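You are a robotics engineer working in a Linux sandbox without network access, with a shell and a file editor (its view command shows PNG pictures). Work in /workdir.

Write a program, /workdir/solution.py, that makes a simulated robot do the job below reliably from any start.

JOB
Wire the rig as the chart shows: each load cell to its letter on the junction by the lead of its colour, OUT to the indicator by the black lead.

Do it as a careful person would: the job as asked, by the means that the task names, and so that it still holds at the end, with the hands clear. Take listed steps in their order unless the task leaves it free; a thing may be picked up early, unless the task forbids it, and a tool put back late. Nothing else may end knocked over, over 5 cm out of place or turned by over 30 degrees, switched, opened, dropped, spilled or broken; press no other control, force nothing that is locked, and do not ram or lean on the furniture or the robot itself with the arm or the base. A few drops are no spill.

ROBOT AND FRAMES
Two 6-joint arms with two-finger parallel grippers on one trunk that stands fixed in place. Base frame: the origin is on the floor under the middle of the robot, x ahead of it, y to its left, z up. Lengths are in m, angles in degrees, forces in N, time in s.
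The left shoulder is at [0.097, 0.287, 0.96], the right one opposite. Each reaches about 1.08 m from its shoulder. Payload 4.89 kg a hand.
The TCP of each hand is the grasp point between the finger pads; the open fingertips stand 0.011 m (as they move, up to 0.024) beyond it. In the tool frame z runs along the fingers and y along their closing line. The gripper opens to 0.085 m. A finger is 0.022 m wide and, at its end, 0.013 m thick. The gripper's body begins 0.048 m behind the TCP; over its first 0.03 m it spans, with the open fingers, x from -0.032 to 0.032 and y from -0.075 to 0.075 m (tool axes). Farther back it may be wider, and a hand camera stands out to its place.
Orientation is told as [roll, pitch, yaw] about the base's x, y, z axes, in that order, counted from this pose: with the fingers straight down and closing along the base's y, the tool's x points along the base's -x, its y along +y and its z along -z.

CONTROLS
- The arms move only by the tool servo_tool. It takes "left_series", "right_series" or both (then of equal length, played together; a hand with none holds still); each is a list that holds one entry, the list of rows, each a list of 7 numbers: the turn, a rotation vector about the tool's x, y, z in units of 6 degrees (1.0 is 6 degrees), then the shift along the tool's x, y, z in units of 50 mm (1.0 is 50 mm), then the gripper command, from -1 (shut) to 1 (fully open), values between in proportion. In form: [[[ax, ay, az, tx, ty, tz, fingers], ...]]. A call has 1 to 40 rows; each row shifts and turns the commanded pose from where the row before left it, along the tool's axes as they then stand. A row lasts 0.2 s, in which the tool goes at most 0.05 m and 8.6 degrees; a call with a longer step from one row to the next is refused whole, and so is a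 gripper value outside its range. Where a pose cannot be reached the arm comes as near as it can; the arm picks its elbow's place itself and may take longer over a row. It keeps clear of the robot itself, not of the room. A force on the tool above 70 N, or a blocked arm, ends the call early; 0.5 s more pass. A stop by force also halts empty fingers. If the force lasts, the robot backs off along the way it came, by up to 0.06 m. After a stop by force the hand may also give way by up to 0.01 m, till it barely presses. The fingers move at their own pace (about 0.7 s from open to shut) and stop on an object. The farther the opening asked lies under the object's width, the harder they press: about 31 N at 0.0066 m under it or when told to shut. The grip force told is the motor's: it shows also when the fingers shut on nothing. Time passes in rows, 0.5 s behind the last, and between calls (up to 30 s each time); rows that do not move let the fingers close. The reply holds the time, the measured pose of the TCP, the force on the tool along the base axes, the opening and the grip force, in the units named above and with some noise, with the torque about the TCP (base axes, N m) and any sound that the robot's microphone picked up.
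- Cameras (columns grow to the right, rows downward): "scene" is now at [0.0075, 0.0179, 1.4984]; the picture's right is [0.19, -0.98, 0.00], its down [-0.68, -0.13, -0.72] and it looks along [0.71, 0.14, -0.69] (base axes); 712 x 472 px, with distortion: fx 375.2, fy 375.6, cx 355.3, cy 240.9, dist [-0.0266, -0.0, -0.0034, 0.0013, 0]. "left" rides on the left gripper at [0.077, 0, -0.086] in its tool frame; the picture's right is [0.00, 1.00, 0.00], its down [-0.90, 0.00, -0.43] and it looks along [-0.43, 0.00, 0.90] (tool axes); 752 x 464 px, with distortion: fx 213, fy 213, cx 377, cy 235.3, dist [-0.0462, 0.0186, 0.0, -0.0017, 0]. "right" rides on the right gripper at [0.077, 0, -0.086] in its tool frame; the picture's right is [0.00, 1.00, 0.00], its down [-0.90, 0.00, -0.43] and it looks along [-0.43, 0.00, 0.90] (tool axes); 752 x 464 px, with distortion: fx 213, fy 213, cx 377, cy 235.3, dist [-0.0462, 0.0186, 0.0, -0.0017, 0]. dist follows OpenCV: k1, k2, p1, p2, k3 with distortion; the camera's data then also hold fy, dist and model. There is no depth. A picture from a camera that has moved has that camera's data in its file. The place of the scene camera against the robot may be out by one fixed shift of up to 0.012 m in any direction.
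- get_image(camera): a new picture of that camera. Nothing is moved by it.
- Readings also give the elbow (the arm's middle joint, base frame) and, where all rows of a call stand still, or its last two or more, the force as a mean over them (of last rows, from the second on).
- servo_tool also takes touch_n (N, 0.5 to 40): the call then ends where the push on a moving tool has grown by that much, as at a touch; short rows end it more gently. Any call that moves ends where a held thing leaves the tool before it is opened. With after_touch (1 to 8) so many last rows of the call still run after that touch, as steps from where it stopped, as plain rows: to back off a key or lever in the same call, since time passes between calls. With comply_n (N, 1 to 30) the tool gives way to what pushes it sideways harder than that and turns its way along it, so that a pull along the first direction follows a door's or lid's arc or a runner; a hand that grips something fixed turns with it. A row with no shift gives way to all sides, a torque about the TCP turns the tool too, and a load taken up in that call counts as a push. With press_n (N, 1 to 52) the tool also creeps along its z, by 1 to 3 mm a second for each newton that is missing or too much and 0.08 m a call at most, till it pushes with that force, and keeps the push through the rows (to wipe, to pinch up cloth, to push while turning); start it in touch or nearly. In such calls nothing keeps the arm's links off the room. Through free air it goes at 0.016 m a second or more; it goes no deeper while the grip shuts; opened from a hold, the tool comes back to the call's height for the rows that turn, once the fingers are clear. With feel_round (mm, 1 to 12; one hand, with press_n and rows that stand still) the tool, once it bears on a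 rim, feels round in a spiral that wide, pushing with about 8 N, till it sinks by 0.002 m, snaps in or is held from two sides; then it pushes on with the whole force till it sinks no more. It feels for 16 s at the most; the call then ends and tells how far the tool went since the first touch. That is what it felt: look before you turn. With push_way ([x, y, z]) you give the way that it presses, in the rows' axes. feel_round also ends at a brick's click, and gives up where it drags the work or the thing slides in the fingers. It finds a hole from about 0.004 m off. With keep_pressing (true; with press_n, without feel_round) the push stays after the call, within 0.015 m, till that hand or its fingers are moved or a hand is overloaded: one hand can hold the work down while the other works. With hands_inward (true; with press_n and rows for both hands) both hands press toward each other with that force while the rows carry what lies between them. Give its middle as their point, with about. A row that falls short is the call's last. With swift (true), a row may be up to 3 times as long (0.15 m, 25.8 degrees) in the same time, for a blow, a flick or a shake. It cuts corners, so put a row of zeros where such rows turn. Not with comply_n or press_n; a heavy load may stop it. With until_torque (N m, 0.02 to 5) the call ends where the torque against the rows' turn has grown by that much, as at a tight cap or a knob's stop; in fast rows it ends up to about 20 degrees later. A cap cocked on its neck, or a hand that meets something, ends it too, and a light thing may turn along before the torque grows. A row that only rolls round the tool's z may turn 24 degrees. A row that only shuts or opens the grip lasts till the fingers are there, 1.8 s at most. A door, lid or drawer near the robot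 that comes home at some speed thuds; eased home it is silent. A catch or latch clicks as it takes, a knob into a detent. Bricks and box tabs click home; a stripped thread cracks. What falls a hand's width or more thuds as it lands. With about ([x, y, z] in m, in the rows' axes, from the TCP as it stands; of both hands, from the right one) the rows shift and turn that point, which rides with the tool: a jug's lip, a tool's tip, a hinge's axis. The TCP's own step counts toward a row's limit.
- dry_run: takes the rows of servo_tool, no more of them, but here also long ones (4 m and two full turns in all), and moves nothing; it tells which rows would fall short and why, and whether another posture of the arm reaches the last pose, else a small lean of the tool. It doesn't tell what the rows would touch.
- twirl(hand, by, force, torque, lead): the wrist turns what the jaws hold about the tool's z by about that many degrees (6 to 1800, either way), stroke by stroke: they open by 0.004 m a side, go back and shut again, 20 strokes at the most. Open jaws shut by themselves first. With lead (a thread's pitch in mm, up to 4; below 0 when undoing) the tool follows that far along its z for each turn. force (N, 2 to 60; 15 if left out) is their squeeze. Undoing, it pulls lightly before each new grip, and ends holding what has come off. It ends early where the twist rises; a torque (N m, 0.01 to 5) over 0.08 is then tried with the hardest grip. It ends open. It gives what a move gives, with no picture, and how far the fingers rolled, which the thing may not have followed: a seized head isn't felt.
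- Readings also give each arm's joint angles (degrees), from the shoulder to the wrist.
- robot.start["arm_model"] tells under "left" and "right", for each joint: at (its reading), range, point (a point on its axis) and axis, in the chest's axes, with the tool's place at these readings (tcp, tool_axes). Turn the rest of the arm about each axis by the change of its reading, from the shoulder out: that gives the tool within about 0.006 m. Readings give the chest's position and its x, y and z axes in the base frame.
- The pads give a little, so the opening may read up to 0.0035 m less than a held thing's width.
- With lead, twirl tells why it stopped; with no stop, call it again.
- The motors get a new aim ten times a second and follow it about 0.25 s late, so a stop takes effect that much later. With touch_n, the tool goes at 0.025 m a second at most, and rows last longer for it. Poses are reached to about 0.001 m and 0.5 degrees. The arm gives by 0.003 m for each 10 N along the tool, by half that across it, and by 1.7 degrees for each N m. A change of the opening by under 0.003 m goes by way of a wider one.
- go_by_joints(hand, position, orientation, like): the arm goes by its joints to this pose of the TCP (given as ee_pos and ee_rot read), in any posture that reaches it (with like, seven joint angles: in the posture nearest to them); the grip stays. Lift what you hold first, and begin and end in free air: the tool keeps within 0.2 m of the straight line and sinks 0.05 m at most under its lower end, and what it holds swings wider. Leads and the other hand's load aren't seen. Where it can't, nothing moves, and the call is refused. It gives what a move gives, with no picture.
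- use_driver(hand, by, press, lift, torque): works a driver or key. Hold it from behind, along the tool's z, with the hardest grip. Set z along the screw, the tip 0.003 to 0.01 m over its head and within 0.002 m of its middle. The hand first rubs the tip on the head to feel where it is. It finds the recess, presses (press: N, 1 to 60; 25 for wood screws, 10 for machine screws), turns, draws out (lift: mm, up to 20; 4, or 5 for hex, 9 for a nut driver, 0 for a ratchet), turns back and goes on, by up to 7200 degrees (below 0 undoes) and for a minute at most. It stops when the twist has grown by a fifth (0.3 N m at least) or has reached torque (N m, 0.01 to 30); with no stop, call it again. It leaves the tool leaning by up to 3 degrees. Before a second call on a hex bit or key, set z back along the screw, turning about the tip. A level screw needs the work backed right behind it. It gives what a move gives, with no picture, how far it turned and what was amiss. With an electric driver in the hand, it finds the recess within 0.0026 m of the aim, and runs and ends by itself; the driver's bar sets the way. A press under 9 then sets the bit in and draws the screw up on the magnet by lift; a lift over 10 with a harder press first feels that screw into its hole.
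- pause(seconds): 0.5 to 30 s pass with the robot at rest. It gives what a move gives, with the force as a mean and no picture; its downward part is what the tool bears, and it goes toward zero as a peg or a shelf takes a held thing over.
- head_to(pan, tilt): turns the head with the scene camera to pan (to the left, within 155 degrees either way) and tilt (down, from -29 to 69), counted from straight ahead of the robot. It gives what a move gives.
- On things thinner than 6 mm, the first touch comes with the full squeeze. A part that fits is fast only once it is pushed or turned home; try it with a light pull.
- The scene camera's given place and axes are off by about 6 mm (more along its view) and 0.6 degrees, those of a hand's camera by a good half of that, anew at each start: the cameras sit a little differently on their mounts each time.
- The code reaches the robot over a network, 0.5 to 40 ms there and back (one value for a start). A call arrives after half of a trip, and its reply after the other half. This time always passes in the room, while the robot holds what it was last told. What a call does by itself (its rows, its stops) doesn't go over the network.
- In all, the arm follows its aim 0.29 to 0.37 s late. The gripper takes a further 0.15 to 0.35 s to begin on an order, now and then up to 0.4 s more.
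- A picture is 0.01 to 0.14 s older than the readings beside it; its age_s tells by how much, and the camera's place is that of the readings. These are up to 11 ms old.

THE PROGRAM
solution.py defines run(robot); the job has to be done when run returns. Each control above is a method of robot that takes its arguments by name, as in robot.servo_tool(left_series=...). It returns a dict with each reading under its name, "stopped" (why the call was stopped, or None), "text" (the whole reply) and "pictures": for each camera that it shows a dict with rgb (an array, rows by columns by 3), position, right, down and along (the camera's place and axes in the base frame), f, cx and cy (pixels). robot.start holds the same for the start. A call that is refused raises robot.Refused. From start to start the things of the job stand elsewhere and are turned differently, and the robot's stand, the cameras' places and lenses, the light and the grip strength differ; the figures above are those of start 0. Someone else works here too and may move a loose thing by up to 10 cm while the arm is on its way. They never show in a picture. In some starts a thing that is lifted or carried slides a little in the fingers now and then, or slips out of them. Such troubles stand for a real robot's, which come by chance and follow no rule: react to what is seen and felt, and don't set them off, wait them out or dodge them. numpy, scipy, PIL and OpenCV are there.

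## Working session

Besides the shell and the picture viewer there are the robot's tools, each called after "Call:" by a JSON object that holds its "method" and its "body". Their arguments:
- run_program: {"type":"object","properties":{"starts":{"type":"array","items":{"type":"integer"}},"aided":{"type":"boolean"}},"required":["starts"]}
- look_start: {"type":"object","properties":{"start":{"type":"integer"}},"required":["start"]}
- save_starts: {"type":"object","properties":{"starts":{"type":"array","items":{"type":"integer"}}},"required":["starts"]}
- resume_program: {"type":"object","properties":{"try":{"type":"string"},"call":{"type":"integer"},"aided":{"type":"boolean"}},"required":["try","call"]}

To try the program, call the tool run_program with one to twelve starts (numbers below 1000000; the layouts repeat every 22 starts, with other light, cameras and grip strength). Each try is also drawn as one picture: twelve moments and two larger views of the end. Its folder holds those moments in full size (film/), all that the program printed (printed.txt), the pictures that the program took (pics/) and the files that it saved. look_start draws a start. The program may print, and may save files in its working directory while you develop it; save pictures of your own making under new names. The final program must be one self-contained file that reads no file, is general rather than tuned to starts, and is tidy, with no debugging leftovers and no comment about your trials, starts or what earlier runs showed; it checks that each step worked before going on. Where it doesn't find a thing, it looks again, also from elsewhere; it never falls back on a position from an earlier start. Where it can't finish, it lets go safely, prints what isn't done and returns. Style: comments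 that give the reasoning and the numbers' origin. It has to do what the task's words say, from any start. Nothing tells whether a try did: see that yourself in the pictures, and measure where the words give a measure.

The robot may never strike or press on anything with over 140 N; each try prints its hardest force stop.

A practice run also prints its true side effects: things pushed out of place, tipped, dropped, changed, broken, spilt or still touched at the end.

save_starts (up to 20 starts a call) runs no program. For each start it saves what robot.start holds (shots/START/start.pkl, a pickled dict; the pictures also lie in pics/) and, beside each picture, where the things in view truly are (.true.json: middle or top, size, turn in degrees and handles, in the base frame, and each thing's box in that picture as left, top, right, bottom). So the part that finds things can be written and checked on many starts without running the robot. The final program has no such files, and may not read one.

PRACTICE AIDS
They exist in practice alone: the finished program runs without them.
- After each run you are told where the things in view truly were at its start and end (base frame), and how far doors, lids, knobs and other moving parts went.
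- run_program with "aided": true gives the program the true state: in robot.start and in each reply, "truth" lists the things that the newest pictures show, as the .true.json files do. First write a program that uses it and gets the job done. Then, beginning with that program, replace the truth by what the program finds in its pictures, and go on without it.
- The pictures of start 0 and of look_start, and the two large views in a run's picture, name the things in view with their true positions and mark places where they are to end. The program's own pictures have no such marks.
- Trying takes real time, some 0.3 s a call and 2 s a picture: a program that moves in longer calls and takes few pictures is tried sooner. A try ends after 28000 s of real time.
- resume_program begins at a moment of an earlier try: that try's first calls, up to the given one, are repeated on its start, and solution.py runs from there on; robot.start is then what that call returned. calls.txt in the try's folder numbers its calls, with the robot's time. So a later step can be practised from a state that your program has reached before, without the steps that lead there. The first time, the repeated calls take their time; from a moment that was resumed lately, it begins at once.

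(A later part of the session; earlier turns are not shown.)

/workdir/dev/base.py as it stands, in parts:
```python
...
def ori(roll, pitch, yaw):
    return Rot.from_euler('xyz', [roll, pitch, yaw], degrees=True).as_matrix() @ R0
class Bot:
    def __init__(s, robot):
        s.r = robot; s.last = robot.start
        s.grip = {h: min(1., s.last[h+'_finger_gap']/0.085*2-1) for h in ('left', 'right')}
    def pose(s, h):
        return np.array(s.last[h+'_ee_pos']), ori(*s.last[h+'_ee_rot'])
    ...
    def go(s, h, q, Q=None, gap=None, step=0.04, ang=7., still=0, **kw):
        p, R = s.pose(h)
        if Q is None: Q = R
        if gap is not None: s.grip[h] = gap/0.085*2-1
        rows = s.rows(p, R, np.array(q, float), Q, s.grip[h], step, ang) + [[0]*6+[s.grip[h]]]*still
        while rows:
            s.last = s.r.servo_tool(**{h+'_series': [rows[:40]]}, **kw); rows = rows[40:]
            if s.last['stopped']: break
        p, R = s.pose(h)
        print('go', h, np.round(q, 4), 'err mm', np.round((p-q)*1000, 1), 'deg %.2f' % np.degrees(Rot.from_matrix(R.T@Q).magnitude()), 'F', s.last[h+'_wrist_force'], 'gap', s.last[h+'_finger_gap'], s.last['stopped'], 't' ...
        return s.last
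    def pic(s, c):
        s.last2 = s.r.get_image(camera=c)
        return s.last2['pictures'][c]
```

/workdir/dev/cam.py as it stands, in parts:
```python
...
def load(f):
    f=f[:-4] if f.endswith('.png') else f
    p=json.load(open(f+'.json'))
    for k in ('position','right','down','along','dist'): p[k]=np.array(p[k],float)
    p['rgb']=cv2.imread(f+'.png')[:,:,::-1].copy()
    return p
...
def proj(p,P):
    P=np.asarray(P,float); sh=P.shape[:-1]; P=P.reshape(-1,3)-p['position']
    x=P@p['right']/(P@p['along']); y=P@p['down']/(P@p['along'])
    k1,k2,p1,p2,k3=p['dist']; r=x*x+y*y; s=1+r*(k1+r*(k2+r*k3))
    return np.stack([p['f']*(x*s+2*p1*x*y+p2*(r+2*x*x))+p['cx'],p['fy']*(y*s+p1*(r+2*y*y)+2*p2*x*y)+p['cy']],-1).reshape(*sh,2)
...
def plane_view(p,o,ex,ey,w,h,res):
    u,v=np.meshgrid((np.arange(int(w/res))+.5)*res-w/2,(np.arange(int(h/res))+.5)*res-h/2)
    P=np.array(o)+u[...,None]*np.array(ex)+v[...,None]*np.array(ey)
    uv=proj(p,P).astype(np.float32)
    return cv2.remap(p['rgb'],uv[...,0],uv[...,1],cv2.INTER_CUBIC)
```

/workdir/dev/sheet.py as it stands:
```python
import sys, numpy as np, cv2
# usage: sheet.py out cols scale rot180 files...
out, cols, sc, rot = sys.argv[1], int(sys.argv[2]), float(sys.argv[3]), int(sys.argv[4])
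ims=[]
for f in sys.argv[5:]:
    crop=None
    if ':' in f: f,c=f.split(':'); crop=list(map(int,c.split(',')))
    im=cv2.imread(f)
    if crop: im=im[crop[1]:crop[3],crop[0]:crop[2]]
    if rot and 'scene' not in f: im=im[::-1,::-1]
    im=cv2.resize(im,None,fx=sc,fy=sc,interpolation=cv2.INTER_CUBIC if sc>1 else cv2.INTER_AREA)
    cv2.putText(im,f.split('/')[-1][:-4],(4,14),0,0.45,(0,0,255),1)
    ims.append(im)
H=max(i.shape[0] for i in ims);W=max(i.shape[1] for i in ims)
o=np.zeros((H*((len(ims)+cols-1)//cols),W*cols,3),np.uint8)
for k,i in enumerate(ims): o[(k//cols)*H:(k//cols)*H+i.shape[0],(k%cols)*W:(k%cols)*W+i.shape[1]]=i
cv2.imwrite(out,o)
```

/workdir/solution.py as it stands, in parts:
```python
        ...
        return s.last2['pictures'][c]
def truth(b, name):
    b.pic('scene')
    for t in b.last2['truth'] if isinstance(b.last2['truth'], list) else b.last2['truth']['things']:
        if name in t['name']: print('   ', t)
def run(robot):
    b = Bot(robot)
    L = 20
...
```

```bash
cd /workdir; cat runs/005_start0/printed.txt | head -56 | cut -c1-190; P=runs/005_start0/pics; ls $P | grep png | tr '\n' ' '
```

```text
go left [0.7  0.48 0.8 ] err mm [-0.1  0.2  1.2] deg 0.28 F [0.1, -0.2, 0.0] gap 0.0166 None t 2.6 []
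go left [0.7   0.48  0.775] err mm [ 0.2 -0.4  0.4] deg 0.22 F [0.4, -0.4, -0.4] gap 0.0166 None t 3.9 []
go left [0.7  0.48 0.75] err mm [-0.4 -0.6 16.5] deg 0.10 F [-0.5, -0.9, 1.0] gap 0.0166 stopped in row 6 (left hand): the force on the tool changed by as much as was asked; the commanded po
t: 5.7
left_ee_pos: [0.6996, 0.4794, 0.7665]
left_ee_rot: [0.1, -20.0, -0.2]
left_wrist_force: [-0.5, -0.9, 1.0]
left_moment: [0.0, -0.01, 0.02]
left_finger_gap: 0.0166
left_finger_force: 0.1
left_joint angles: [-19.9, 36.6, 0.0, 113.4, 168.9, 83.4, -19.0]
left_elbow: [0.3025, 0.5022, 1.3006]

go left [0.7   0.48  0.775] err mm [-0.3 -0.5 -0.3] deg 0.00 F [-0.2, 0.8, 0.7] gap 0.0406 None t 7.2 []
go left [0.7  0.48 0.75] err mm [ 0.7  0.8 14.8] deg 0.10 F [0.8, 0.0, -0.1] gap 0.0406 stopped in row 7 (left hand): the force on the tool changed by as much as was asked; the commanded pos
go left [0.7  0.48 0.82] err mm [-0.6 -1.3  1.3] deg 0.14 F [-0.3, -0.1, -0.5] gap 0.0406 None t 10.2 []
go left [0.6957 0.3413 0.8088] err mm [ 0.5 -0.1 -0.2] deg 0.45 F [-0.1, 0.2, -1.0] gap 0.0406 None t 13.0 []
go left [0.6957 0.3413 0.7688] err mm [-0.8 -0.4 -0.1] deg 0.54 F [-0.1, 0.0, 0.6] gap 0.0406 None t 14.3 []
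go left [0.6957 0.3413 0.7648] err mm [ 0.6  0.8 -0.1] deg 0.22 F [0.3, 0.8, 1.7] gap 0.0406 None t 15.5 []
go left [0.6963 0.3421 0.7647] err mm [-0.1 -0.3  1.7] deg 0.00 F [-1.2, 0.0, 5.7] gap 0.0157 None t 17.7 []
t: 17.7
left_ee_pos: [0.6962, 0.3418, 0.7664]
left_ee_rot: [0.0, -20.2, 56.9]
left_wrist_force: [-1.2, 0.0, 5.7]
left_mean force: [-0.47, 0.22, 4.17]
left_moment: [0.01, 0.04, -0.02]
left_finger_gap: 0.0157
left_finger_force: 30.8
left_joint angles: [1.4, 38.7, 0.0, 105.4, 155.1, 107.1, 56.6]
left_elbow: [0.3241, 0.4077, 1.2934]

    {'name': 'red lead', 'centre': [0.668, 0.245, 0.743], 'corners': [[0.644, 0.357, 0.748], [0.667, 0.158, 0.742], [0.703, 0.162, 0.742], [0.688, 0.329, 0.748]], 'top_z': 0.748}
    {'name': 'red plug', 'centre': [0.657, 0.376, 0.748], 'size': [0.016, 0.016, 0.05], 'yaw': -33.0, 'tilt': 90, 'foot_top_z': [0.74, 0.756]}
    {'name': 'red plug', 'centre': [0.7, 0.348, 0.748], 'size': [0.016, 0.016, 0.05], 'yaw': 77.0, 'tilt': 90, 'foot_top_z': [0.74, 0.756]}
go left [0.6957 0.3413 0.8288] err mm [-0.6  0.3 -1.2] deg 0.22 F [-0.3, 0.1, 0.2] gap 0.0157 None t 19.3 []
    {'name': 'red lead', 'centre': [0.667, 0.248, 0.76], 'corners': [[0.643, 0.358, 0.748], [0.668, 0.164, 0.742], [0.704, 0.168, 0.747], [0.687, 0.328, 0.809]], 'top_z': 0.809}
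    {'name': 'red plug', 'centre': [0.656, 0.377, 0.748], 'size': [0.016, 0.016, 0.05], 'yaw': -33.0, 'tilt': 90, 'foot_top_z': [0.739, 0.757]}
    {'name': 'red plug', 'centre': [0.699, 0.347, 0.809], 'size': [0.016, 0.016, 0.05], 'yaw': 85.0, 'tilt': 90, 'foot_top_z': [0.801, 0.817]}
go left [0.8301 0.2755 0.8325] err mm [ 0.7  0.3 -1.6] deg 0.41 F [-0.3, -0.2, -0.9] gap 0.0156 None t 21.9 []
go left [0.8401 0.2755 0.8025] err mm [-0.1  0.9 -0.5] deg 0.19 F [0.3, -0.2, -0.1] gap 0.0156 None t 23.1 []
    {'name': 'red lead', 'centre': [0.704, 0.237, 0.751], 'corners': [[0.67, 0.183, 0.742], [0.715, 0.153, 0.742], [0.824, 0.276, 0.784], [0.644, 0.357, 0.748]], 'top_z': 0.784}
    {'name': 'red plug', 'centre': [0.657, 0.376, 0.748], 'size': [0.016, 0.016, 0.05], 'yaw': -34.0, 'tilt': 90, 'foot_top_z': [0.74, 0.756]}
    {'name': 'red plug', 'centre': [0.847, 0.276, 0.784], 'size': [0.016, 0.016, 0.05], 'yaw': 89.0, 'tilt': 90, 'foot_top_z': [0.774, 0.794]}
go right [0.78 0.1  0.85] err mm [ 1.5 -0.2  1.5] deg 0.22 F [0.0, -0.9, -0.3] gap 0.0853 None t 26.5 []
go left [0.8561 0.2755 0.8025] err mm [-0.8 -0.8  1.7] deg 0.38 F [0.7, -0.9, 0.7] gap 0.0156 None t 27.8 []
go left [0.8571 0.2755 0.8025] err mm [ 0.2 -0.8 -0.4] deg 0.16 F [0.1, -0.3, -0.2] gap 0.0156 None t 29.1 []
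[0.02, -0.02, 0.02] []
go left [0.8581 0.2755 0.8025] err mm [0.1 0.5 0.6] deg 0.16 F [-1.1, 0.4, -0.1] gap 0.0156 None t 30.4 []
[-0.03, -0.01, 0.02] []
go left [0.8591 0.2755 0.8025] err mm [ 0.1  0.4 -0.3] deg 0.16 F [-0.2, -0.3, 0.2] gap 0.0156 None t 31.6 []
[0.0, 0.03, 0.01] []
go left [0.8601 0.2755 0.8025] err mm [ 0.2 -0.2 -0.5] deg 0.51 F [0.4, -0.6, -0.3] gap 0.0156 None t 32.9 []
[0.02, -0.03, 0.02] []
go left [0.8611 0.2755 0.8025] err mm [0.  1.1 0.7] deg 0.16 F [0.1, 0.4, -0.2] gap 0.0156 None t 34.2 []
[-0.01, -0.03, 0.01] []
go left [0.8621 0.2755 0.8025] err mm [0.1 0.3 0.6] deg 0.16 F [0.1, 0.3, 0.5] gap 0.0156 None t 35.4 []
000_left.png 000_right.png 000_scene.png 010_left.png 012_left.png 015_left.png 016_scene.png 018_left.png 019_scene.png 022_left.png 023_scene.png 025_right.png 027_left.png 028_right.png 043_left.png 044_right.png 045_scene.png 
```

```bash
cd /workdir; P=runs/005_start0/pics; C=277,235,477,405; python3 dev/sheet.py tmp/a.png 4 1.9 1 $P/012_left.png:$C $P/015_left.png:$C $P/018_left.png:$C $P/022_left.png:$C $P/027_left.png:$C $P/043_left.png:$C $P/028_right.png:$C $P/044_right.png:$C; grep "stopped in" runs/005_start0/printed.txt | head -1
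```

```text
go left [0.7  0.48 0.75] err mm [-0.4 -0.6 16.5] deg 0.10 F [-0.5, -0.9, 1.0] gap 0.0166 stopped in row 6 (left hand): the force on the tool changed by as much as was asked; the commanded pose now lies on the row's line, as far along as the tool got t 5.7 []
```

View /workdir/tmp/a.png

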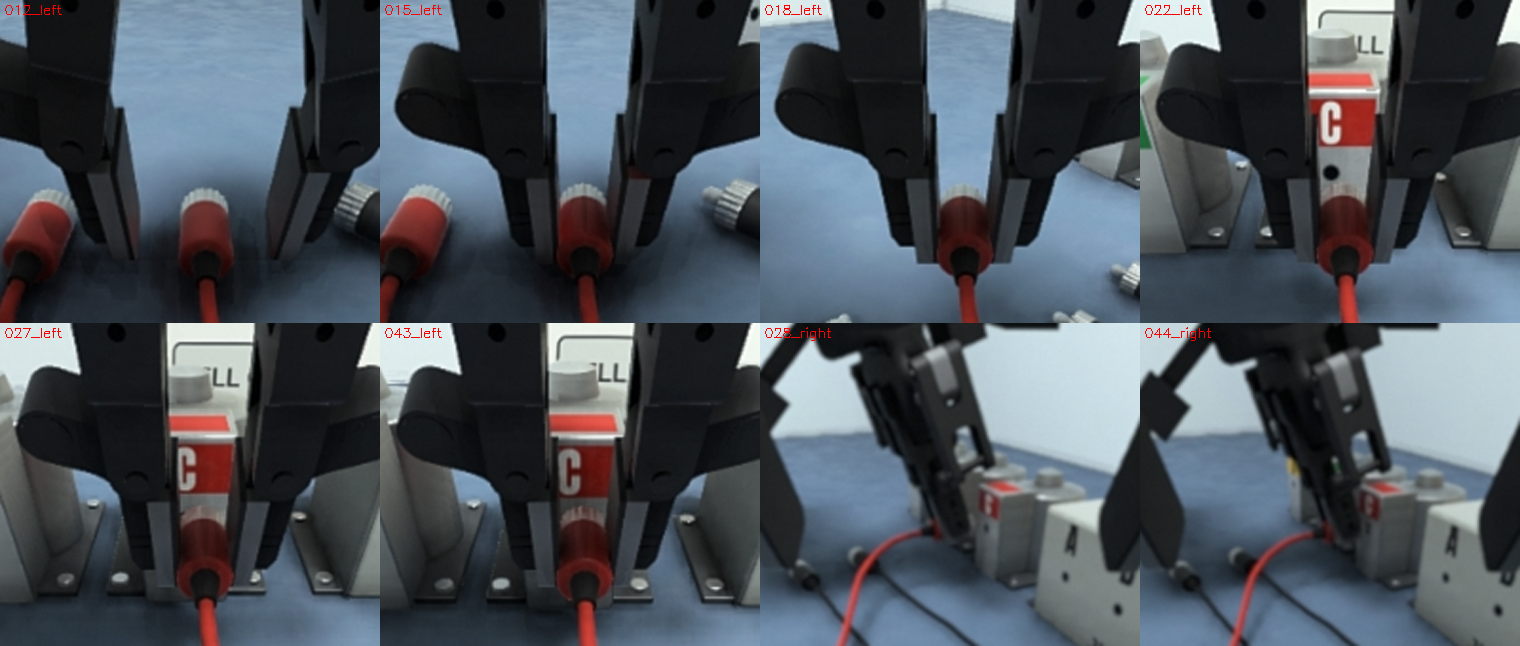

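```bash
cd /workdir; python3 - <<'E'
s=open('dev/base.py').read()
s=s.replace("        s.grip = {","        s.cmd = {h: s.pose(h) for h in ('left', 'right')}\n        s.grip = {")
s=s.replace("        p, R = s.pose(h)\n        if Q is None","        p, R = s.cmd[h]; p0 = p; q = np.array(q, float)\n        if Q is None")
s=s.replace("        p, R = s.pose(h)\n        print(","        p, R = s.pose(h)\n        s.cmd[h] = (q, Q)\n        if s.last['stopped']:\n            u = (q-p0)/np.linalg.norm(q-p0); s.cmd[h] = (p0+u*((p-p0)@u), Q)\n        print(")
s=s.replace(", list(s.last.get('pictures', {})))",")").replace("s.last['stopped'], 't'","(s.last['stopped'] or '')[:60], 't'")
s+='''
def truth(b, name):
    b.pic('scene')
    for t in b.last2['truth']:
        if name in t['name']: print('   ', t)
'''
open('dev/base.py','w').write(s)
E
cat dev/base.py - > solution.py <<'E'
def run(robot):
    b = Bot(robot)
    b.go('right', [0.5, -0.4, 1.05])
    for p, o in [([0.80, 0.30, 0.88], (0, -40, 0)), ([0.80, 0.16, 0.88], (0, -35, 35)), ([0.80, 0.36, 0.88], (0, -35, -35)),
                 ([0.80, 0.25, 0.84], (0, -5, 0)), ([0.80, 0.12, 0.88], (0, -55, 0)), ([0.80, 0.25, 0.88], (30, -30, 0)), ([0.80, 0.12, 0.88], (-30, -30, 0)),([0.82, 0.02, 0.84], (0, -25, 0))]:
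        b.go('left', p, ori(*o))
        for k in range(3):
            b.last = robot.pause(seconds=0.5)
            print('     ', np.round((b.pose('left')[0]-p)*1000, 1), np.round(np.array(b.last['left_ee_rot'])-o, 1))
        b.pic('left')
    b.go('left', [0.7, 0.5, 0.95], ori(0, -20, 0))
    for p, o in [([0.80, 0.0, 0.88], (0, -40, 0)), ([0.80, -0.05, 0.88], (0, -35, 35)), ([0.78, 0.05, 0.88], (0, -45, -30)),
                 ([0.78, -0.05, 0.84], (0, -10, 0)), ([0.80, 0.0, 0.88], (30, -40, 0)), ([0.78, -0.05, 0.88], (-30, -40, 0))]:
        b.go('right', p, ori(*o), still=3)
        b.pic('right')
E
```

```text
(no output)
```

Call:
{"method": "run_program", "body": {"starts": [0]}}

```text
start 0: the program ran to its end; ended at 66 s after 54 calls; force stops 0; side effects: none; picture: runs/006_start0/film.png
truly, at the start (base frame, m): red lead middle [0.668, 0.245, 0.743]; red plug middle [0.657, 0.376, 0.748], turned -33.0 degrees; red plug middle [0.7, 0.348, 0.748], turned -33.0 degrees; black lead middle [0.805, 0.208, 0.743]; black plug middle [0.755, 0.321, 0.748], turned 12.0 degrees; black plug middle [0.806, 0.332, 0.748], turned 12.0 degrees; yellow lead middle [0.763, -0.094, 0.745]; yellow plug middle [0.671, 0.011, 0.748], turned -140.0 degrees; yellow plug middle [0.709, 0.029, 0.748], turned 29.0 degrees; green lead middle [0.727, -0.054, 0.743]; green plug middle [0.771, 0.072, 0.748], turned -35.0 degrees; green plug middle [0.821, 0.043, 0.748], turned 154.0 degrees
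truly, at the end (base frame, m): red lead middle [0.668, 0.245, 0.743]; red plug middle [0.657, 0.376, 0.748], turned -33.0 degrees; red plug middle [0.7, 0.348, 0.748], turned -33.0 degrees; black lead middle [0.805, 0.208, 0.743]; black plug middle [0.755, 0.321, 0.748], turned 12.0 degrees; black plug middle [0.806, 0.332, 0.748], turned 12.0 degrees; yellow lead middle [0.763, -0.094, 0.745]; yellow plug middle [0.671, 0.011, 0.748], turned -140.0 degrees; yellow plug middle [0.709, 0.029, 0.748], turned 29.0 degrees; green lead middle [0.727, -0.054, 0.743]; green plug middle [0.771, 0.072, 0.748], turned -35.0 degrees; green plug middle [0.821, 0.043, 0.748], turned 154.0 degrees; wiring chart middle [1.123, 0.09, 0.873], turned -96.0 degrees
go right [ 0.5  -0.4   1.05] err mm [-1.1 -2.3  0.7] deg 0.20 F [0.0, -0.4, -0.3] gap 0.0853  t 1.9
go left [0.8  0.3  0.88] err mm [-0.9  1.6  0.3] deg 0.38 F [0.8, 0.3, -0.2] gap 0.0851  t 4.4
      [-1.   1.8  0. ] [-0.2  0.2  0.4]
      [-1.   1.8  0. ] [-0.2  0.2  0.4]
      [-1.   1.8  0. ] [-0.2  0.2  0.4]
go left [0.8  0.16 0.88] err mm [-1.3 -0.7  1.2] deg 0.14 F [0.6, 0.5, -0.3] gap 0.0851  t 9.4
      [-1.5 -0.8  1.2] [-0.1 -0.1  0. ]
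      [-1.4 -0.8  1.2] [-0.1 -0.1  0. ]
      [-1.5 -0.8  1.2] [-0.1 -0.1  0. ]
go left [0.8  0.36 0.88] err mm [-0.2  0.3  0.6] deg 0.29 F [0.1, 0.8, 0.1] gap 0.0851  t 15.2
      [-0.2  0.3  0.6] [ 0.1 -0.1  0.3]
      [-0.2  0.3  0.6] [ 0.1 -0.1  0.3]
      [-0.2  0.2  0.6] [ 0.1 -0.1  0.3]
go left [0.8  0.25 0.84] err mm [-0.1 -0.3  1. ] deg 0.22 F [-0.2, -0.7, 0.0] gap 0.0851  t 20.4
      [-0.2 -0.5  1. ] [ 0.  -0.2 -0.1]
      [-0.2 -0.5  1. ] [ 0.  -0.2 -0.1]
      [-0.2 -0.5  1. ] [ 0.  -0.2 -0.1]
go left [0.8  0.12 0.88] err mm [-0.8  0.2 -0.1] deg 0.30 F [-1.0, -0.5, -0.5] gap 0.0851  t 25.8
      [-0.7  0.1 -0.1] [-0.2  0.   0. ]
      [-0.7  0.1 -0.1] [-0.2  0.   0. ]
      [-0.7  0.2 -0.1] [-0.2  0.   0. ]
go left [0.8  0.25 0.88] err mm [ 0.3 -1.1 -0.5] deg 0.32 F [-0.2, 0.5, -0.3] gap 0.0851  t 30.8
      [ 0.3 -1.6 -0.1] [0.1 0.3 0.1]
      [ 0.3 -1.6 -0.1] [0.1 0.3 0.1]
      [ 0.3 -1.6 -0.1] [0.1 0.3 0.1]
go left [0.8  0.12 0.88] err mm [-0.2  1.1 -1. ] deg 0.36 F [0.3, -0.4, 0.1] gap 0.0851  t 36.4
      [-0.4  0.7 -0.8] [ 0.2 -0.2  0. ]
      [-0.4  0.7 -0.8] [ 0.2 -0.2  0. ]
      [-0.4  0.7 -0.8] [ 0.2 -0.2  0. ]
go left [0.82 0.02 0.84] err mm [ 0.1 -0.8  0.5] deg 0.30 F [-0.6, -0.2, 0.1] gap 0.0851  t 41.1
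      [ 0.  -0.9  0.3] [-0.3 -0.1  0. ]
      [ 0.  -0.9  0.3] [-0.3 -0.1  0. ]
      [ 0.  -0.9  0.3] [-0.3 -0.1  0. ]
go left [0.7  0.5  0.95] err mm [0.7 0.1 1.7] deg 0.22 F [0.4, -0.2, -0.2] gap 0.0851  t 47.6
go right [0.8  0.   0.88] err mm [-1.   1.5  1. ] deg 0.00 F [0.0, 0.7, -0.3] gap 0.0853  t 51.6
go right [ 0.8  -0.05  0.88] err mm [0.4 0.7 0.7] deg 0.27 F [0.1, -0.4, -0.1] gap 0.0853  t 54.1
go right [0.78 0.05 0.88] err mm [0.7 1.  0.9] deg 0.31 F [1.0, -0.1, -0.7] gap 0.0853  t 57.5
go right [ 0.78 -0.05  0.84] err mm [0.4 1.5 2. ] deg 0.33 F [0.4, -0.2, 0.1] gap 0.0853  t 60.2
go right [0.8  0.   0.88] err mm [0.3 0.4 0.8] deg 0.08 F [0.7, 0.4, 0.0] gap 0.0853  t 62.9
go right [ 0.78 -0.05  0.88] err mm [0.9 0.9 1.6] deg 0.10 F [0.0, 0.5, -0.2] gap 0.0853  t 66.0
```

```bash
cd /workdir; cat > tmp/t2.py <<'E'
import sys,glob; sys.path.insert(0,'dev')
from cam import *
from scipy.optimize import least_squares
from scipy.spatial.transform import Rotation as Rot
from PIL import Image
ys=[0.4458,0.3608,0.2755,0.1761,0.132,0.0882,0.0442,-0.0607]
S0=np.array([[0.894,y,0.7857] for y in ys])
res=0.0004
def disc(r):
    n=int(0.0075/res); yy,xx=np.mgrid[-n:n+1,-n:n+1]*res; d=np.hypot(xx,yy)
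    return np.clip((d-r)/0.001+.5,0,1).astype(np.float32),d
T,d=disc(0.0032)
TI=np.exp(-((d-0.0038)/0.0009)**2).astype(np.float32)-0.3*(d<0.0028)
def find(p,S,k):
    v=plane_view(p,S,[0,-1,0],[0,0,-1],0.036,0.036,res)
    g=v.astype(np.float32).mean(2)
    m=cv2.matchTemplate(g,(TI if k==7 else T).astype(np.float32),cv2.TM_CCOEFF_NORMED)
    i,j=np.unravel_index(m[1:-1,1:-1].argmax(),m[1:-1,1:-1].shape);i+=1;j+=1
    sub=lambda a,b,c:(a-c)/(2*(a-2*b+c)-1e-9)
    u=j+sub(*m[i,j-1:j+2])+T.shape[1]/2;w=i+sub(*m[i-1:i+2,j])+T.shape[0]/2
    P=S+np.array([0,-(u*res-0.018),-(w*res-0.018)])
    v=v.copy();cv2.putText(v,'%.2f'%m[i,j],(0,12),0,0.4,(255,0,0))
    return proj(p,P),m[i,j],v
def fix(p,c):
    A=np.stack([p['right'],p['down'],p['along']],1)
    q=dict(p);q['position']=p['position']+A@c[:3];B=A@Rot.from_rotvec(c[3:]).as_matrix()
    q['right'],q['down'],q['along']=B.T
    return q
rows=[];O={}
for h in ('left','right'):
    P=[load(f) for f in sorted(glob.glob(f'runs/006_start0/pics/*_{h}.png'))[1:]]
    obs=[]
    for p in P:
        r=[]
        for k,S in enumerate(S0):
            uv,sc,v=find(p,S,k); r.append(v)
            dd=S-p['position']
            if sc>(0.55 if k==7 else 0.85) and 5<uv[0]<747 and 5<uv[1]<459 and dd[0]/np.linalg.norm(dd)>0.5: obs.append((p,k,uv))
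        rows.append(np.hstack(r))
    def f(x): return np.concatenate([proj(fix(p,x[:6]),x[6:].reshape(8,3)[k])-uv for p,k,uv in obs]+[(x[6:]-S0.ravel())/0.1])
    s=least_squares(f,np.r_[np.zeros(6),S0.ravel()],loss='soft_l1',f_scale=0.3,x_scale=0.001)
    e=f(s.x)[:-24].reshape(-1,2)
    print(h,len(obs),'cam mm',(s.x[:3]*1000).round(2),'deg',np.degrees(s.x[3:6]).round(2),'rms',np.sqrt((e**2).mean()),'med',np.median(abs(e)))
    C=np.linalg.inv(s.jac.T@s.jac)*0.15**2;print('sd mm',(np.sqrt(np.diag(C))[:6]*1000).round(2))
    print(s.x[6:].reshape(8,3).round(4),np.bincount([o[1] for o in obs]))
Image.fromarray(np.hstack([np.vstack(rows[:7]),np.vstack(rows[7:14])])).save('tmp/a.png')
E
python3 tmp/t2.py
```

```text
left 48 cam mm [ 4.74 -3.18  4.34] deg [ 0.29 -0.    0.13] rms 0.11165215590995463 med 0.06683026316308371
sd mm [0.14 0.17 0.07 0.59 0.41 0.24]
[[ 0.8948  0.4503  0.7804]
 [ 0.8948  0.3654  0.7803]
 [ 0.8949  0.2804  0.7802]
 [ 0.8948  0.1814  0.7802]
 [ 0.8949  0.1373  0.7801]
 [ 0.8947  0.0935  0.7802]
 [ 0.8948  0.0494  0.7801]
 [ 0.8952 -0.055   0.7798]] [5 5 8 8 7 6 6 3]
right 30 cam mm [-0.48 -0.58  7.13] deg [-0.14  0.4  -0.59] rms 0.07347770990435513 med 0.05341042318670475
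sd mm [0.25 0.27 0.18 0.85 0.98 0.58]
[[ 0.894   0.4458  0.7857]
 [ 0.894   0.3608  0.7857]
 [ 0.8953  0.2795  0.7801]
 [ 0.895   0.1802  0.7803]
 [ 0.8949  0.1362  0.7803]
 [ 0.8949  0.0922  0.7803]
 [ 0.8949  0.0482  0.7803]
 [ 0.8943 -0.0557  0.7805]] [0 0 3 5 6 5 5 6]
```

View /workdir/tmp/a.png

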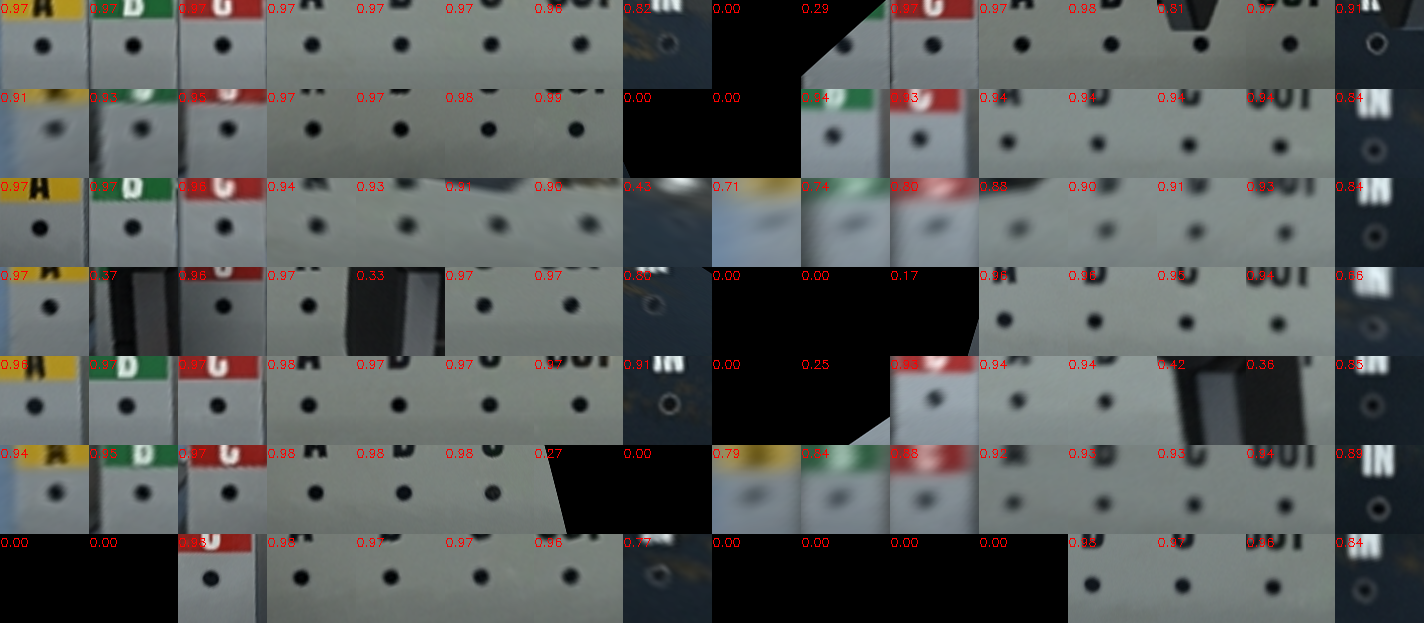

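```bash
cd /workdir; cat dev/base.py - > solution.py <<'E'
def extra(r):
    known = ('t:', 'left_', 'right_', 'chest', 'head', 'left joints', 'right joints')
    e = [l for l in r['text'].split('\n') if not l.startswith(known)]
    if e: print('      >>', e)
def run(robot):
    b = Bot(robot)
    L = 20
    Q = ori(0, -L, 57); a = np.array([np.cos(np.radians(57)), np.sin(np.radians(57)), 0])
    g = np.array([0.7, 0.348, 0.748]) - 0.004*a
    tcp = g - Q[:, 2]*0.0205
    b.go('left', tcp+[0, 0, 0.05], Q, gap=0.04)
    b.go('left', tcp, Q, step=0.01)
    b.go('left', tcp, gap=0, still=4)
    off = b.pose('left')[1].T @ (np.array([0.7, 0.348, 0.748]) + 0.025*a - b.pose('left')[0]); off[1] = 0; print(off)
    b.go('left', tcp+[0, 0, 0.07], Q)
    Q = ori(0, -L, 0)
    S = np.array([0.8948, 0.2800, 0.7802])
    b.go('left', S-Q@off+[-0.03, 0, 0.0], Q)
    b.go('right', [0.78, 0.12, 0.83], ori(0, -30, 65), still=2)
    b.go('left', S-Q@off+[-0.004, 0, 0.0], Q, still=2); b.pic('left'); b.pic('right'); truth(b, 'red plug')
    for k in range(18):
        r = b.go('left', S-Q@off+[-0.002+k*0.001, 0, 0.0], Q, still=2); extra(r)
        if r['left_wrist_force'][0] < -28: break
    b.pic('left'); b.pic('right'); truth(b, 'red plug')
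    for j in range(20):
        r = b.go('left', S-Q@off+[-0.002+(k-j)*0.001, 0, 0.0], Q, still=2); extra(r)
    b.pic('left'); b.pic('right'); truth(b, 'red plug')
E
```

```text
(no output)
```

Call:
{"method": "run_program", "body": {"starts": [0], "aided": true}}

```text
start 0: the program ran to its end; ended at 63 s after 54 calls; force stops 0; side effects: rig red lead b is still touched; picture: runs/007_start0/film.png
truly, at the start (base frame, m): red lead middle [0.668, 0.245, 0.743]; red plug middle [0.657, 0.376, 0.748], turned -33.0 degrees; red plug middle [0.7, 0.348, 0.748], turned -33.0 degrees; black lead middle [0.805, 0.208, 0.743]; black plug middle [0.755, 0.321, 0.748], turned 12.0 degrees; black plug middle [0.806, 0.332, 0.748], turned 12.0 degrees; yellow lead middle [0.763, -0.094, 0.745]; yellow plug middle [0.671, 0.011, 0.748], turned -140.0 degrees; yellow plug middle [0.709, 0.029, 0.748], turned 29.0 degrees; green lead middle [0.727, -0.054, 0.743]; green plug middle [0.771, 0.072, 0.748], turned -35.0 degrees; green plug middle [0.821, 0.043, 0.748], turned 154.0 degrees
truly, at the end (base frame, m): red lead middle [0.722, 0.237, 0.751]; red plug middle [0.657, 0.377, 0.748], turned -23.0 degrees; red plug middle [0.866, 0.279, 0.781], turned 169.0 degrees; black lead middle [0.805, 0.208, 0.743]; black plug middle [0.755, 0.321, 0.748], turned 12.0 degrees; black plug middle [0.806, 0.332, 0.748], turned 12.0 degrees; yellow lead middle [0.763, -0.094, 0.745]; yellow plug middle [0.671, 0.011, 0.748], turned -140.0 degrees; yellow plug middle [0.709, 0.029, 0.748], turned 29.0 degrees; green lead middle [0.727, -0.054, 0.743]; green plug middle [0.771, 0.072, 0.748], turned -35.0 degrees; green plug middle [0.821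, 0.043, 0.748], turned 154.0 degrees; wiring chart middle [1.123, 0.09, 0.873], turned -96.0 degrees
   {'name': 'red plug', 'centre': [0.88, 0.28, 0.781], 'size': [0.016, 0.016, 0.05], 'yaw': 166.0, 'tilt': 88, 'foot_top_z': [0.772, 0.79]}
go left [0.873  0.28   0.7997] err mm [-5.  -0.4  0.6] deg 0.56 F [-15.2, 0.8, -0.8] gap 0.0159  t 39.2
go left [0.872  0.28   0.7997] err mm [-4.1 -0.4  0.5] deg 0.44 F [-13.1, 0.8, 0.1] gap 0.0159  t 40.5
go left [0.871  0.28   0.7997] err mm [-3.1 -0.4  0.5] deg 0.44 F [-7.5, 1.1, -0.7] gap 0.0159  t 41.7
go left [0.87   0.28   0.7997] err mm [-2.1 -0.5  0.4] deg 0.38 F [-5.0, 0.4, -3.1] gap 0.0159  t 43.0
go left [0.869  0.28   0.7997] err mm [-1.2 -0.4  0.3] deg 0.33 F [-0.3, 0.5, -3.3] gap 0.0159  t 44.3
go left [0.868  0.28   0.7997] err mm [-0.2 -0.4  0.3] deg 0.33 F [-0.7, 0.6, -2.4] gap 0.0159  t 45.5
go left [0.867  0.28   0.7997] err mm [ 0.7 -0.4  0.1] deg 0.52 F [4.3, 0.6, -2.8] gap 0.0159  t 46.8
go left [0.866  0.28   0.7997] err mm [ 1.7 -0.4  0.1] deg 0.52 F [5.0, 0.0, -3.1] gap 0.0159  t 48.0
go left [0.865  0.28   0.7997] err mm [ 2.5 -0.3  0.3] deg 0.52 F [8.1, 0.8, -4.7] gap 0.0159  t 49.3
go left [0.864  0.28   0.7997] err mm [ 2.  -0.3  0.1] deg 0.60 F [8.0, 0.7, -3.0] gap 0.0159  t 50.6
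go left [0.863  0.28   0.7997] err mm [ 2.  -0.2  0.2] deg 0.45 F [7.7, 0.2, -2.8] gap 0.0159  t 51.8
go left [0.862  0.28   0.7997] err mm [ 0.6 -0.3  0.5] deg 0.28 F [3.7, 1.3, -2.9] gap 0.0159  t 53.1
go left [0.861  0.28   0.7997] err mm [ 1.2 -0.4  0.5] deg 0.28 F [3.8, 1.1, -1.9] gap 0.0159  t 54.4
go left [0.86   0.28   0.7997] err mm [-0.6 -0.4  0.7] deg 0.36 F [0.6, 2.0, -0.4] gap 0.0159  t 55.6
      >> ['heard: pop']
go left [0.859  0.28   0.7997] err mm [-0.5 -0.6  0.3] deg 0.22 F [0.1, -1.3, 0.2] gap 0.0159  t 56.9
go left [0.858  0.28   0.7997] err mm [ 0.5 -0.6  0.3] deg 0.22 F [0.4, 0.1, 0.0] gap 0.0159  t 58.1
go left [0.857  0.28   0.7997] err mm [-0.8 -0.9  0.3] deg 0.22 F [-0.8, 0.3, -0.2] gap 0.0159  t 59.4
go left [0.856  0.28   0.7997] err mm [ 0.2 -0.9  0.2] deg 0.22 F [-0.7, 0.4, -0.4] gap 0.0159  t 60.6
go left [0.855  0.28   0.7997] err mm [ 0.1 -1.   0.2] deg 0.22 F [0.6, -0.2, -1.0] gap 0.0159  t 61.9
go left [0.854  0.28   0.7997] err mm [ 0.3 -1.3  1.1] deg 0.22 F [-0.4, 0.2, -0.9] gap 0.0159  t 63.2
    {'name': 'red plug', 'centre': [0.657, 0.377, 0.748], 'size': [0.016, 0.016, 0.05], 'yaw': -23.0, 'tilt': 90, 'foot_top_z': [0.74, 0.756]}
    {'name': 'red plug', 'centre': [0.866, 0.279, 0.781], 'size': [0.016, 0.016, 0.05], 'yaw': 169.0, 'tilt': 88, 'foot_top_z': [0.773, 0.79]}
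```

```bash
cd /workdir; cut -c1-150 runs/007_start0/printed.txt | head -40
```

```text
go left [0.694  0.3388 0.8173] err mm [-0.1 -0.5  1.2] deg 0.32 F [0.2, -0.1, 0.2] gap 0.0398  t 2.6
go left [0.694  0.3388 0.7673] err mm [-0.3 -0.8  0.2] deg 0.30 F [0.4, -0.4, -0.4] gap 0.0398  t 4.5
go left [0.694  0.3388 0.7673] err mm [-0.3 -0.8  0.2] deg 0.30 F [0.8, 0.0, -0.9] gap 0.0159  t 6.7
[-0.02792815  0.          0.0309152 ]
go left [0.694  0.3388 0.8373] err mm [ 0.5 -0.3 -0.2] deg 0.20 F [-0.4, -0.2, -0.4] gap 0.0159  t 7.8
go left [0.828  0.28   0.7997] err mm [ 0.2 -0.4  0.6] deg 0.26 F [0.4, -0.3, 0.0] gap 0.0159  t 10.2
go right [0.78 0.12 0.83] err mm [-1.6 -1.3 -0.3] deg 0.14 F [-0.2, -0.4, -0.2] gap 0.0853  t 13.7
go left [0.854  0.28   0.7997] err mm [ 0.1 -0.4  0.8] deg 0.32 F [0.2, 0.5, 0.0] gap 0.0159  t 15.0
    {'name': 'red plug', 'centre': [0.657, 0.376, 0.748], 'size': [0.016, 0.016, 0.05], 'yaw': -31.0, 'tilt': 90, 'foot_top_z': [0.74, 0.756]}
    {'name': 'red plug', 'centre': [0.866, 0.28, 0.781], 'size': [0.016, 0.016, 0.05], 'yaw': 14.0, 'tilt': 90, 'foot_top_z': [0.773, 0.79]}
go left [0.856  0.28   0.7997] err mm [-0.8 -1.   1.1] deg 0.32 F [0.2, 0.5, -0.7] gap 0.0159  t 16.4
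go left [0.857  0.28   0.7997] err mm [-0.7 -1.   0.9] deg 0.32 F [-0.4, -0.2, -0.3] gap 0.0159  t 17.6
go left [0.858  0.28   0.7997] err mm [-0.8 -0.9 -0.1] deg 0.32 F [0.3, 0.6, -0.6] gap 0.0159  t 18.9
go left [0.859  0.28   0.7997] err mm [-0.7 -0.5  0.7] deg 0.32 F [-0.4, -0.2, -0.4] gap 0.0159  t 20.2
go left [0.86   0.28   0.7997] err mm [-0.9 -0.4  0.3] deg 0.32 F [0.7, -0.6, 0.1] gap 0.0159  t 21.4
go left [0.861  0.28   0.7997] err mm [-1.2 -0.4  0.4] deg 0.19 F [-1.9, -1.2, -0.1] gap 0.0159  t 22.7
go left [0.862  0.28   0.7997] err mm [-0.8 -0.3  0.5] deg 0.16 F [-3.8, -1.6, -0.3] gap 0.0159  t 23.9
go left [0.863  0.28   0.7997] err mm [-1.5 -0.5  0.6] deg 0.33 F [-5.1, 1.3, -0.2] gap 0.0159  t 25.2
go left [0.864  0.28   0.7997] err mm [-1.6 -0.5  0.6] deg 0.34 F [-6.3, 1.7, -0.2] gap 0.0159  t 26.5
go left [0.865  0.28   0.7997] err mm [-2.1 -0.5  0.6] deg 0.34 F [-7.1, -0.1, -0.3] gap 0.0159  t 27.7
go left [0.866  0.28   0.7997] err mm [-3.1 -0.5  0.5] deg 0.38 F [-6.6, 1.3, -0.1] gap 0.0159  t 29.0
go left [0.867  0.28   0.7997] err mm [-3.4 -0.3  0.7] deg 0.38 F [-8.9, 1.4, 1.2] gap 0.0159  t 30.3
go left [0.868  0.28   0.7997] err mm [-4.1 -0.3  0.7] deg 0.44 F [-9.5, 0.8, 0.5] gap 0.0159  t 31.5
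go left [0.869  0.28   0.7997] err mm [-3.2 -0.5  0.8] deg 0.38 F [-8.3, 0.7, -0.5] gap 0.0159  t 32.8
go left [0.87   0.28   0.7997] err mm [-3.3 -0.3  0.7] deg 0.38 F [-7.5, 0.8, 0.3] gap 0.0159  t 34.0
      >> ['heard: snap']
go left [0.871  0.28   0.7997] err mm [-3.6 -0.4  0.6] deg 0.44 F [-8.0, 0.7, -2.3] gap 0.0159  t 35.3
go left [0.872  0.28   0.7997] err mm [-4.1 -0.4  0.5] deg 0.44 F [-9.8, 1.2, -0.6] gap 0.0159  t 36.5
go left [0.873  0.28   0.7997] err mm [-5.  -0.4  0.6] deg 0.56 F [-14.1, 1.2, -1.5] gap 0.0159  t 37.8
    {'name': 'red plug', 'centre': [0.657, 0.376, 0.748], 'size': [0.016, 0.016, 0.05], 'yaw': -27.0, 'tilt': 90, 'foot_top_z': [0.74, 0.756]}
    {'name': 'red plug', 'centre': [0.88, 0.28, 0.781], 'size': [0.016, 0.016, 0.05], 'yaw': 166.0, 'tilt': 88, 'foot_top_z': [0.772, 0.79]}
go left [0.873  0.28   0.7997] err mm [-5.  -0.4  0.6] deg 0.56 F [-15.2, 0.8, -0.8] gap 0.0159  t 39.2
go left [0.872  0.28   0.7997] err mm [-4.1 -0.4  0.5] deg 0.44 F [-13.1, 0.8, 0.1] gap 0.0159  t 40.5
go left [0.871  0.28   0.7997] err mm [-3.1 -0.4  0.5] deg 0.44 F [-7.5, 1.1, -0.7] gap 0.0159  t 41.7
go left [0.87   0.28   0.7997] err mm [-2.1 -0.5  0.4] deg 0.38 F [-5.0, 0.4, -3.1] gap 0.0159  t 43.0
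go left [0.869  0.28   0.7997] err mm [-1.2 -0.4  0.3] deg 0.33 F [-0.3, 0.5, -3.3] gap 0.0159  t 44.3
go left [0.868  0.28   0.7997] err mm [-0.2 -0.4  0.3] deg 0.33 F [-0.7, 0.6, -2.4] gap 0.0159  t 45.5
go left [0.867  0.28   0.7997] err mm [ 0.7 -0.4  0.1] deg 0.52 F [4.3, 0.6, -2.8] gap 0.0159  t 46.8
go left [0.866  0.28   0.7997] err mm [ 1.7 -0.4  0.1] deg 0.52 F [5.0, 0.0, -3.1] gap 0.0159  t 48.0
go left [0.865  0.28   0.7997] err mm [ 2.5 -0.3  0.3] deg 0.52 F [8.1, 0.8, -4.7] gap 0.0159  t 49.3
```

```bash
cd /workdir; cat dev/base.py - > solution.py <<'E'
def extra(r):
    known = ('t:', 'left_', 'right_', 'chest', 'head', 'left joints', 'right joints')
    return [l[:50] for l in r['text'].split('\n') if not l.startswith(known)]
def run(robot):
    import io, contextlib
    b = Bot(robot)
    L = 20
    def go(*a, **k):
        with contextlib.redirect_stdout(io.StringIO()): return b.go(*a, **k)
    Q = ori(0, -L, 57); a = np.array([np.cos(np.radians(57)), np.sin(np.radians(57)), 0])
    g = np.array([0.7, 0.348, 0.748]) - 0.004*a
    tcp = g - Q[:, 2]*0.0205
    go('left', tcp+[0, 0, 0.05], Q, gap=0.04)
    go('left', tcp, Q, step=0.01)
    go('left', tcp, gap=0, still=4)
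    off = b.pose('left')[1].T @ (np.array([0.7, 0.348, 0.748]) + 0.025*a - b.pose('left')[0]); off[1] = 0
    go('left', tcp+[0, 0, 0.07], Q)
    S = np.array([0.8948, 0.2800, 0.7802])
    go('left', S-ori(0, -L, 0)@off+[-0.03, 0, 0.0], ori(0, -L, 0))
    for dy, dz, dp, dyaw in [(0,0,0,0),(1.5,0,0,0),(-1.5,0,0,0),(0,1.5,0,0),(0,-2,0,0),(2.5,0,0,0),(-2.5,0,0,0),(0,2.5,0,0),(0,-3,0,0),(3.5,0,0,0),(0,3.5,0,0),(0,0,0,5),(0,0,0,10),(0,0,5,0),(0,0,-5,0),(0,0,10,0),(0,0,-10,0),(0,0,0,15),(0,0,0,0)]:
        Q = ori(0, -L+dp, dyaw); T = S+[0, dy/1000, dz/1000]
        go('left', T-Q@off+[-0.005, 0, 0.0], Q, still=1)
        r = go('left', T-Q@off+[0.018, 0, 0.0], Q, step=0.002, touch_n=18)
        p, R = b.pose('left'); tip = p+R@off
        b.pic('scene'); t = [t for t in b.last2['truth'] if t['name'] == 'red plug' and t['centre'][0] > 0.8]
        print((dy, dz, dp, dyaw), 'tip', np.round((tip-S)*1000, 1), r['left_wrist_force'], r.get('heard'), [(x['centre'], x['tilt']) for x in t], extra(r))
        r = go('left', T-Q@off+[-0.008, 0, 0.0], Q, step=0.004); print('      ', extra(r))
    print(r.keys())
E
```

```text
(no output)
```

Call:
{"method": "run_program", "body": {"starts": [0], "aided": true}}

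```text
start 0: the program ran to its end; ended at 115 s after 81 calls; force stops 0; side effects: rig red lead b is still touched; picture: runs/008_start0/film.png
truly, at the start (base frame, m): red lead middle [0.668, 0.245, 0.743]; red plug middle [0.657, 0.376, 0.748], turned -33.0 degrees; red plug middle [0.7, 0.348, 0.748], turned -33.0 degrees; black lead middle [0.805, 0.208, 0.743]; black plug middle [0.755, 0.321, 0.748], turned 12.0 degrees; black plug middle [0.806, 0.332, 0.748], turned 12.0 degrees; yellow lead middle [0.763, -0.094, 0.745]; yellow plug middle [0.671, 0.011, 0.748], turned -140.0 degrees; yellow plug middle [0.709, 0.029, 0.748], turned 29.0 degrees; green lead middle [0.727, -0.054, 0.743]; green plug middle [0.771, 0.072, 0.748], turned -35.0 degrees; green plug middle [0.821, 0.043, 0.748], turned 154.0 degrees
truly, at the end (base frame, m): red lead middle [0.724, 0.235, 0.749]; red plug middle [0.658, 0.376, 0.748], turned -18.0 degrees; red plug middle [0.862, 0.279, 0.779], turned 12.0 degrees; black lead middle [0.805, 0.208, 0.743]; black plug middle [0.755, 0.321, 0.748], turned 12.0 degrees; black plug middle [0.806, 0.332, 0.748], turned 12.0 degrees; yellow lead middle [0.763, -0.094, 0.745]; yellow plug middle [0.671, 0.011, 0.748], turned -140.0 degrees; yellow plug middle [0.709, 0.029, 0.748], turned 29.0 degrees; green lead middle [0.727, -0.054, 0.743]; green plug middle [0.771, 0.072, 0.748], turned -35.0 degrees; green plug middle [0.821, 0.043, 0.748], turned 154.0 degrees; wiring chart middle [1.123, 0.09, 0.873], turned -96.0 degrees
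, 0.277, 0.779], 92)] ['stopped in row 8 (left hand): the force on the too']
       []
(0, 2.5, 0, 0) tip [10.4 -0.1 -0.7] [-1.0, 1.3, -2.5] snap [([0.88, 0.28, 0.78], 90)] ['heard: snap', 'stopped in row 12 (left hand): the force on the to']
       ['heard: pop']
(0, -3, 0, 0) tip [ 1.  -1.  -4.9] [-2.2, -0.7, -1.1] None [([0.87, 0.279, 0.776], 90)] ['stopped in row 8 (left hand): the force on the too']
       []
(3.5, 0, 0, 0) tip [ 1.1  3.  -2.8] [-1.5, 0.0, -0.6] None [([0.87, 0.283, 0.778], 90)] ['stopped in row 8 (left hand): the force on the too']
       []
(0, 3.5, 0, 0) tip [10.1 -0.3  0.2] [-1.0, 0.2, -1.4] snap [([0.88, 0.28, 0.781], 89)] ['heard: snap', 'stopped in row 12 (left hand): the force on the to']
       ['heard: pop']
(0, 0, 0, 5) tip [ 1.3 -1.4 -2.3] [-2.8, 0.1, -0.9] None [([0.871, 0.276, 0.778], 89)] ['stopped in row 8 (left hand): the force on the too']
       []
(0, 0, 0, 10) tip [ 4.6  0.3 -1.2] [4.5, 0.9, 1.0] None [([0.874, 0.276, 0.779], 91)] ['stopped in row 9 (left hand): the force on the too']
       []
(0, 0, 5, 0) tip [10.3 -0.1 -2.2] [-0.2, -0.2, -1.6] snap [([0.88, 0.28, 0.781], 88)] ['heard: snap', 'stopped in row 12 (left hand): the force on the to']
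       ['heard: pop']
(0, 0, -5, 0) tip [ 8.9 -0.2 -1.5] [3.8, 0.7, -0.1] None [([0.878, 0.28, 0.777], 98)] ['stopped in row 11 (left hand): the force on the to']
       []
(0, 0, 10, 0) tip [ 9.4 -0.2 -2.8] [-1.0, 0.9, -0.1] snap [([0.879, 0.28, 0.782], 83)] ['heard: snap', 'stopped in row 12 (left hand): the force on the to']
       ['heard: pop']
(0, 0, -10, 0) tip [ 6.3 -0.1 -1.5] [-0.2, -0.2, -0.5] None [([0.876, 0.28, 0.775], 103)] ['stopped in row 10 (left hand): the force on the to']
       []
(0, 0, 0, 15) tip [ 5.2  0.4 -1.3] [-0.6, 2.5, -0.2] None [([0.875, 0.274, 0.779], 92)] ['stopped in row 10 (left hand): the force on the to']
       []
(0, 0, 0, 0) tip [10.6 -0.3 -1.6] [-0.3, 0.5, 0.6] snap [([0.879, 0.28, 0.779], 93)] ['heard: snap', 'stopped in row 12 (left hand): the force on the to']
       ['heard: pop']
dict_keys(['stopped', 'text', 't', 'left_ee_pos', 'left_ee_rot', 'left_wrist_force', 'left_moment', 'left_finger_gap', 'left_finger_force', 'left_joint angles', 'left_elbow', 'right_ee_pos', 'right_ee_rot', 'right_wrist_force', 'right_moment', 'right_finger_gap', 'right_finger_force', 'right_joint angles', 'right_elbow', "left joints allow a turn about the tool's z of", 'chest position', 'chest axes', 'head pan, tilt', 'heard', 'truth', 'pictures'])
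```

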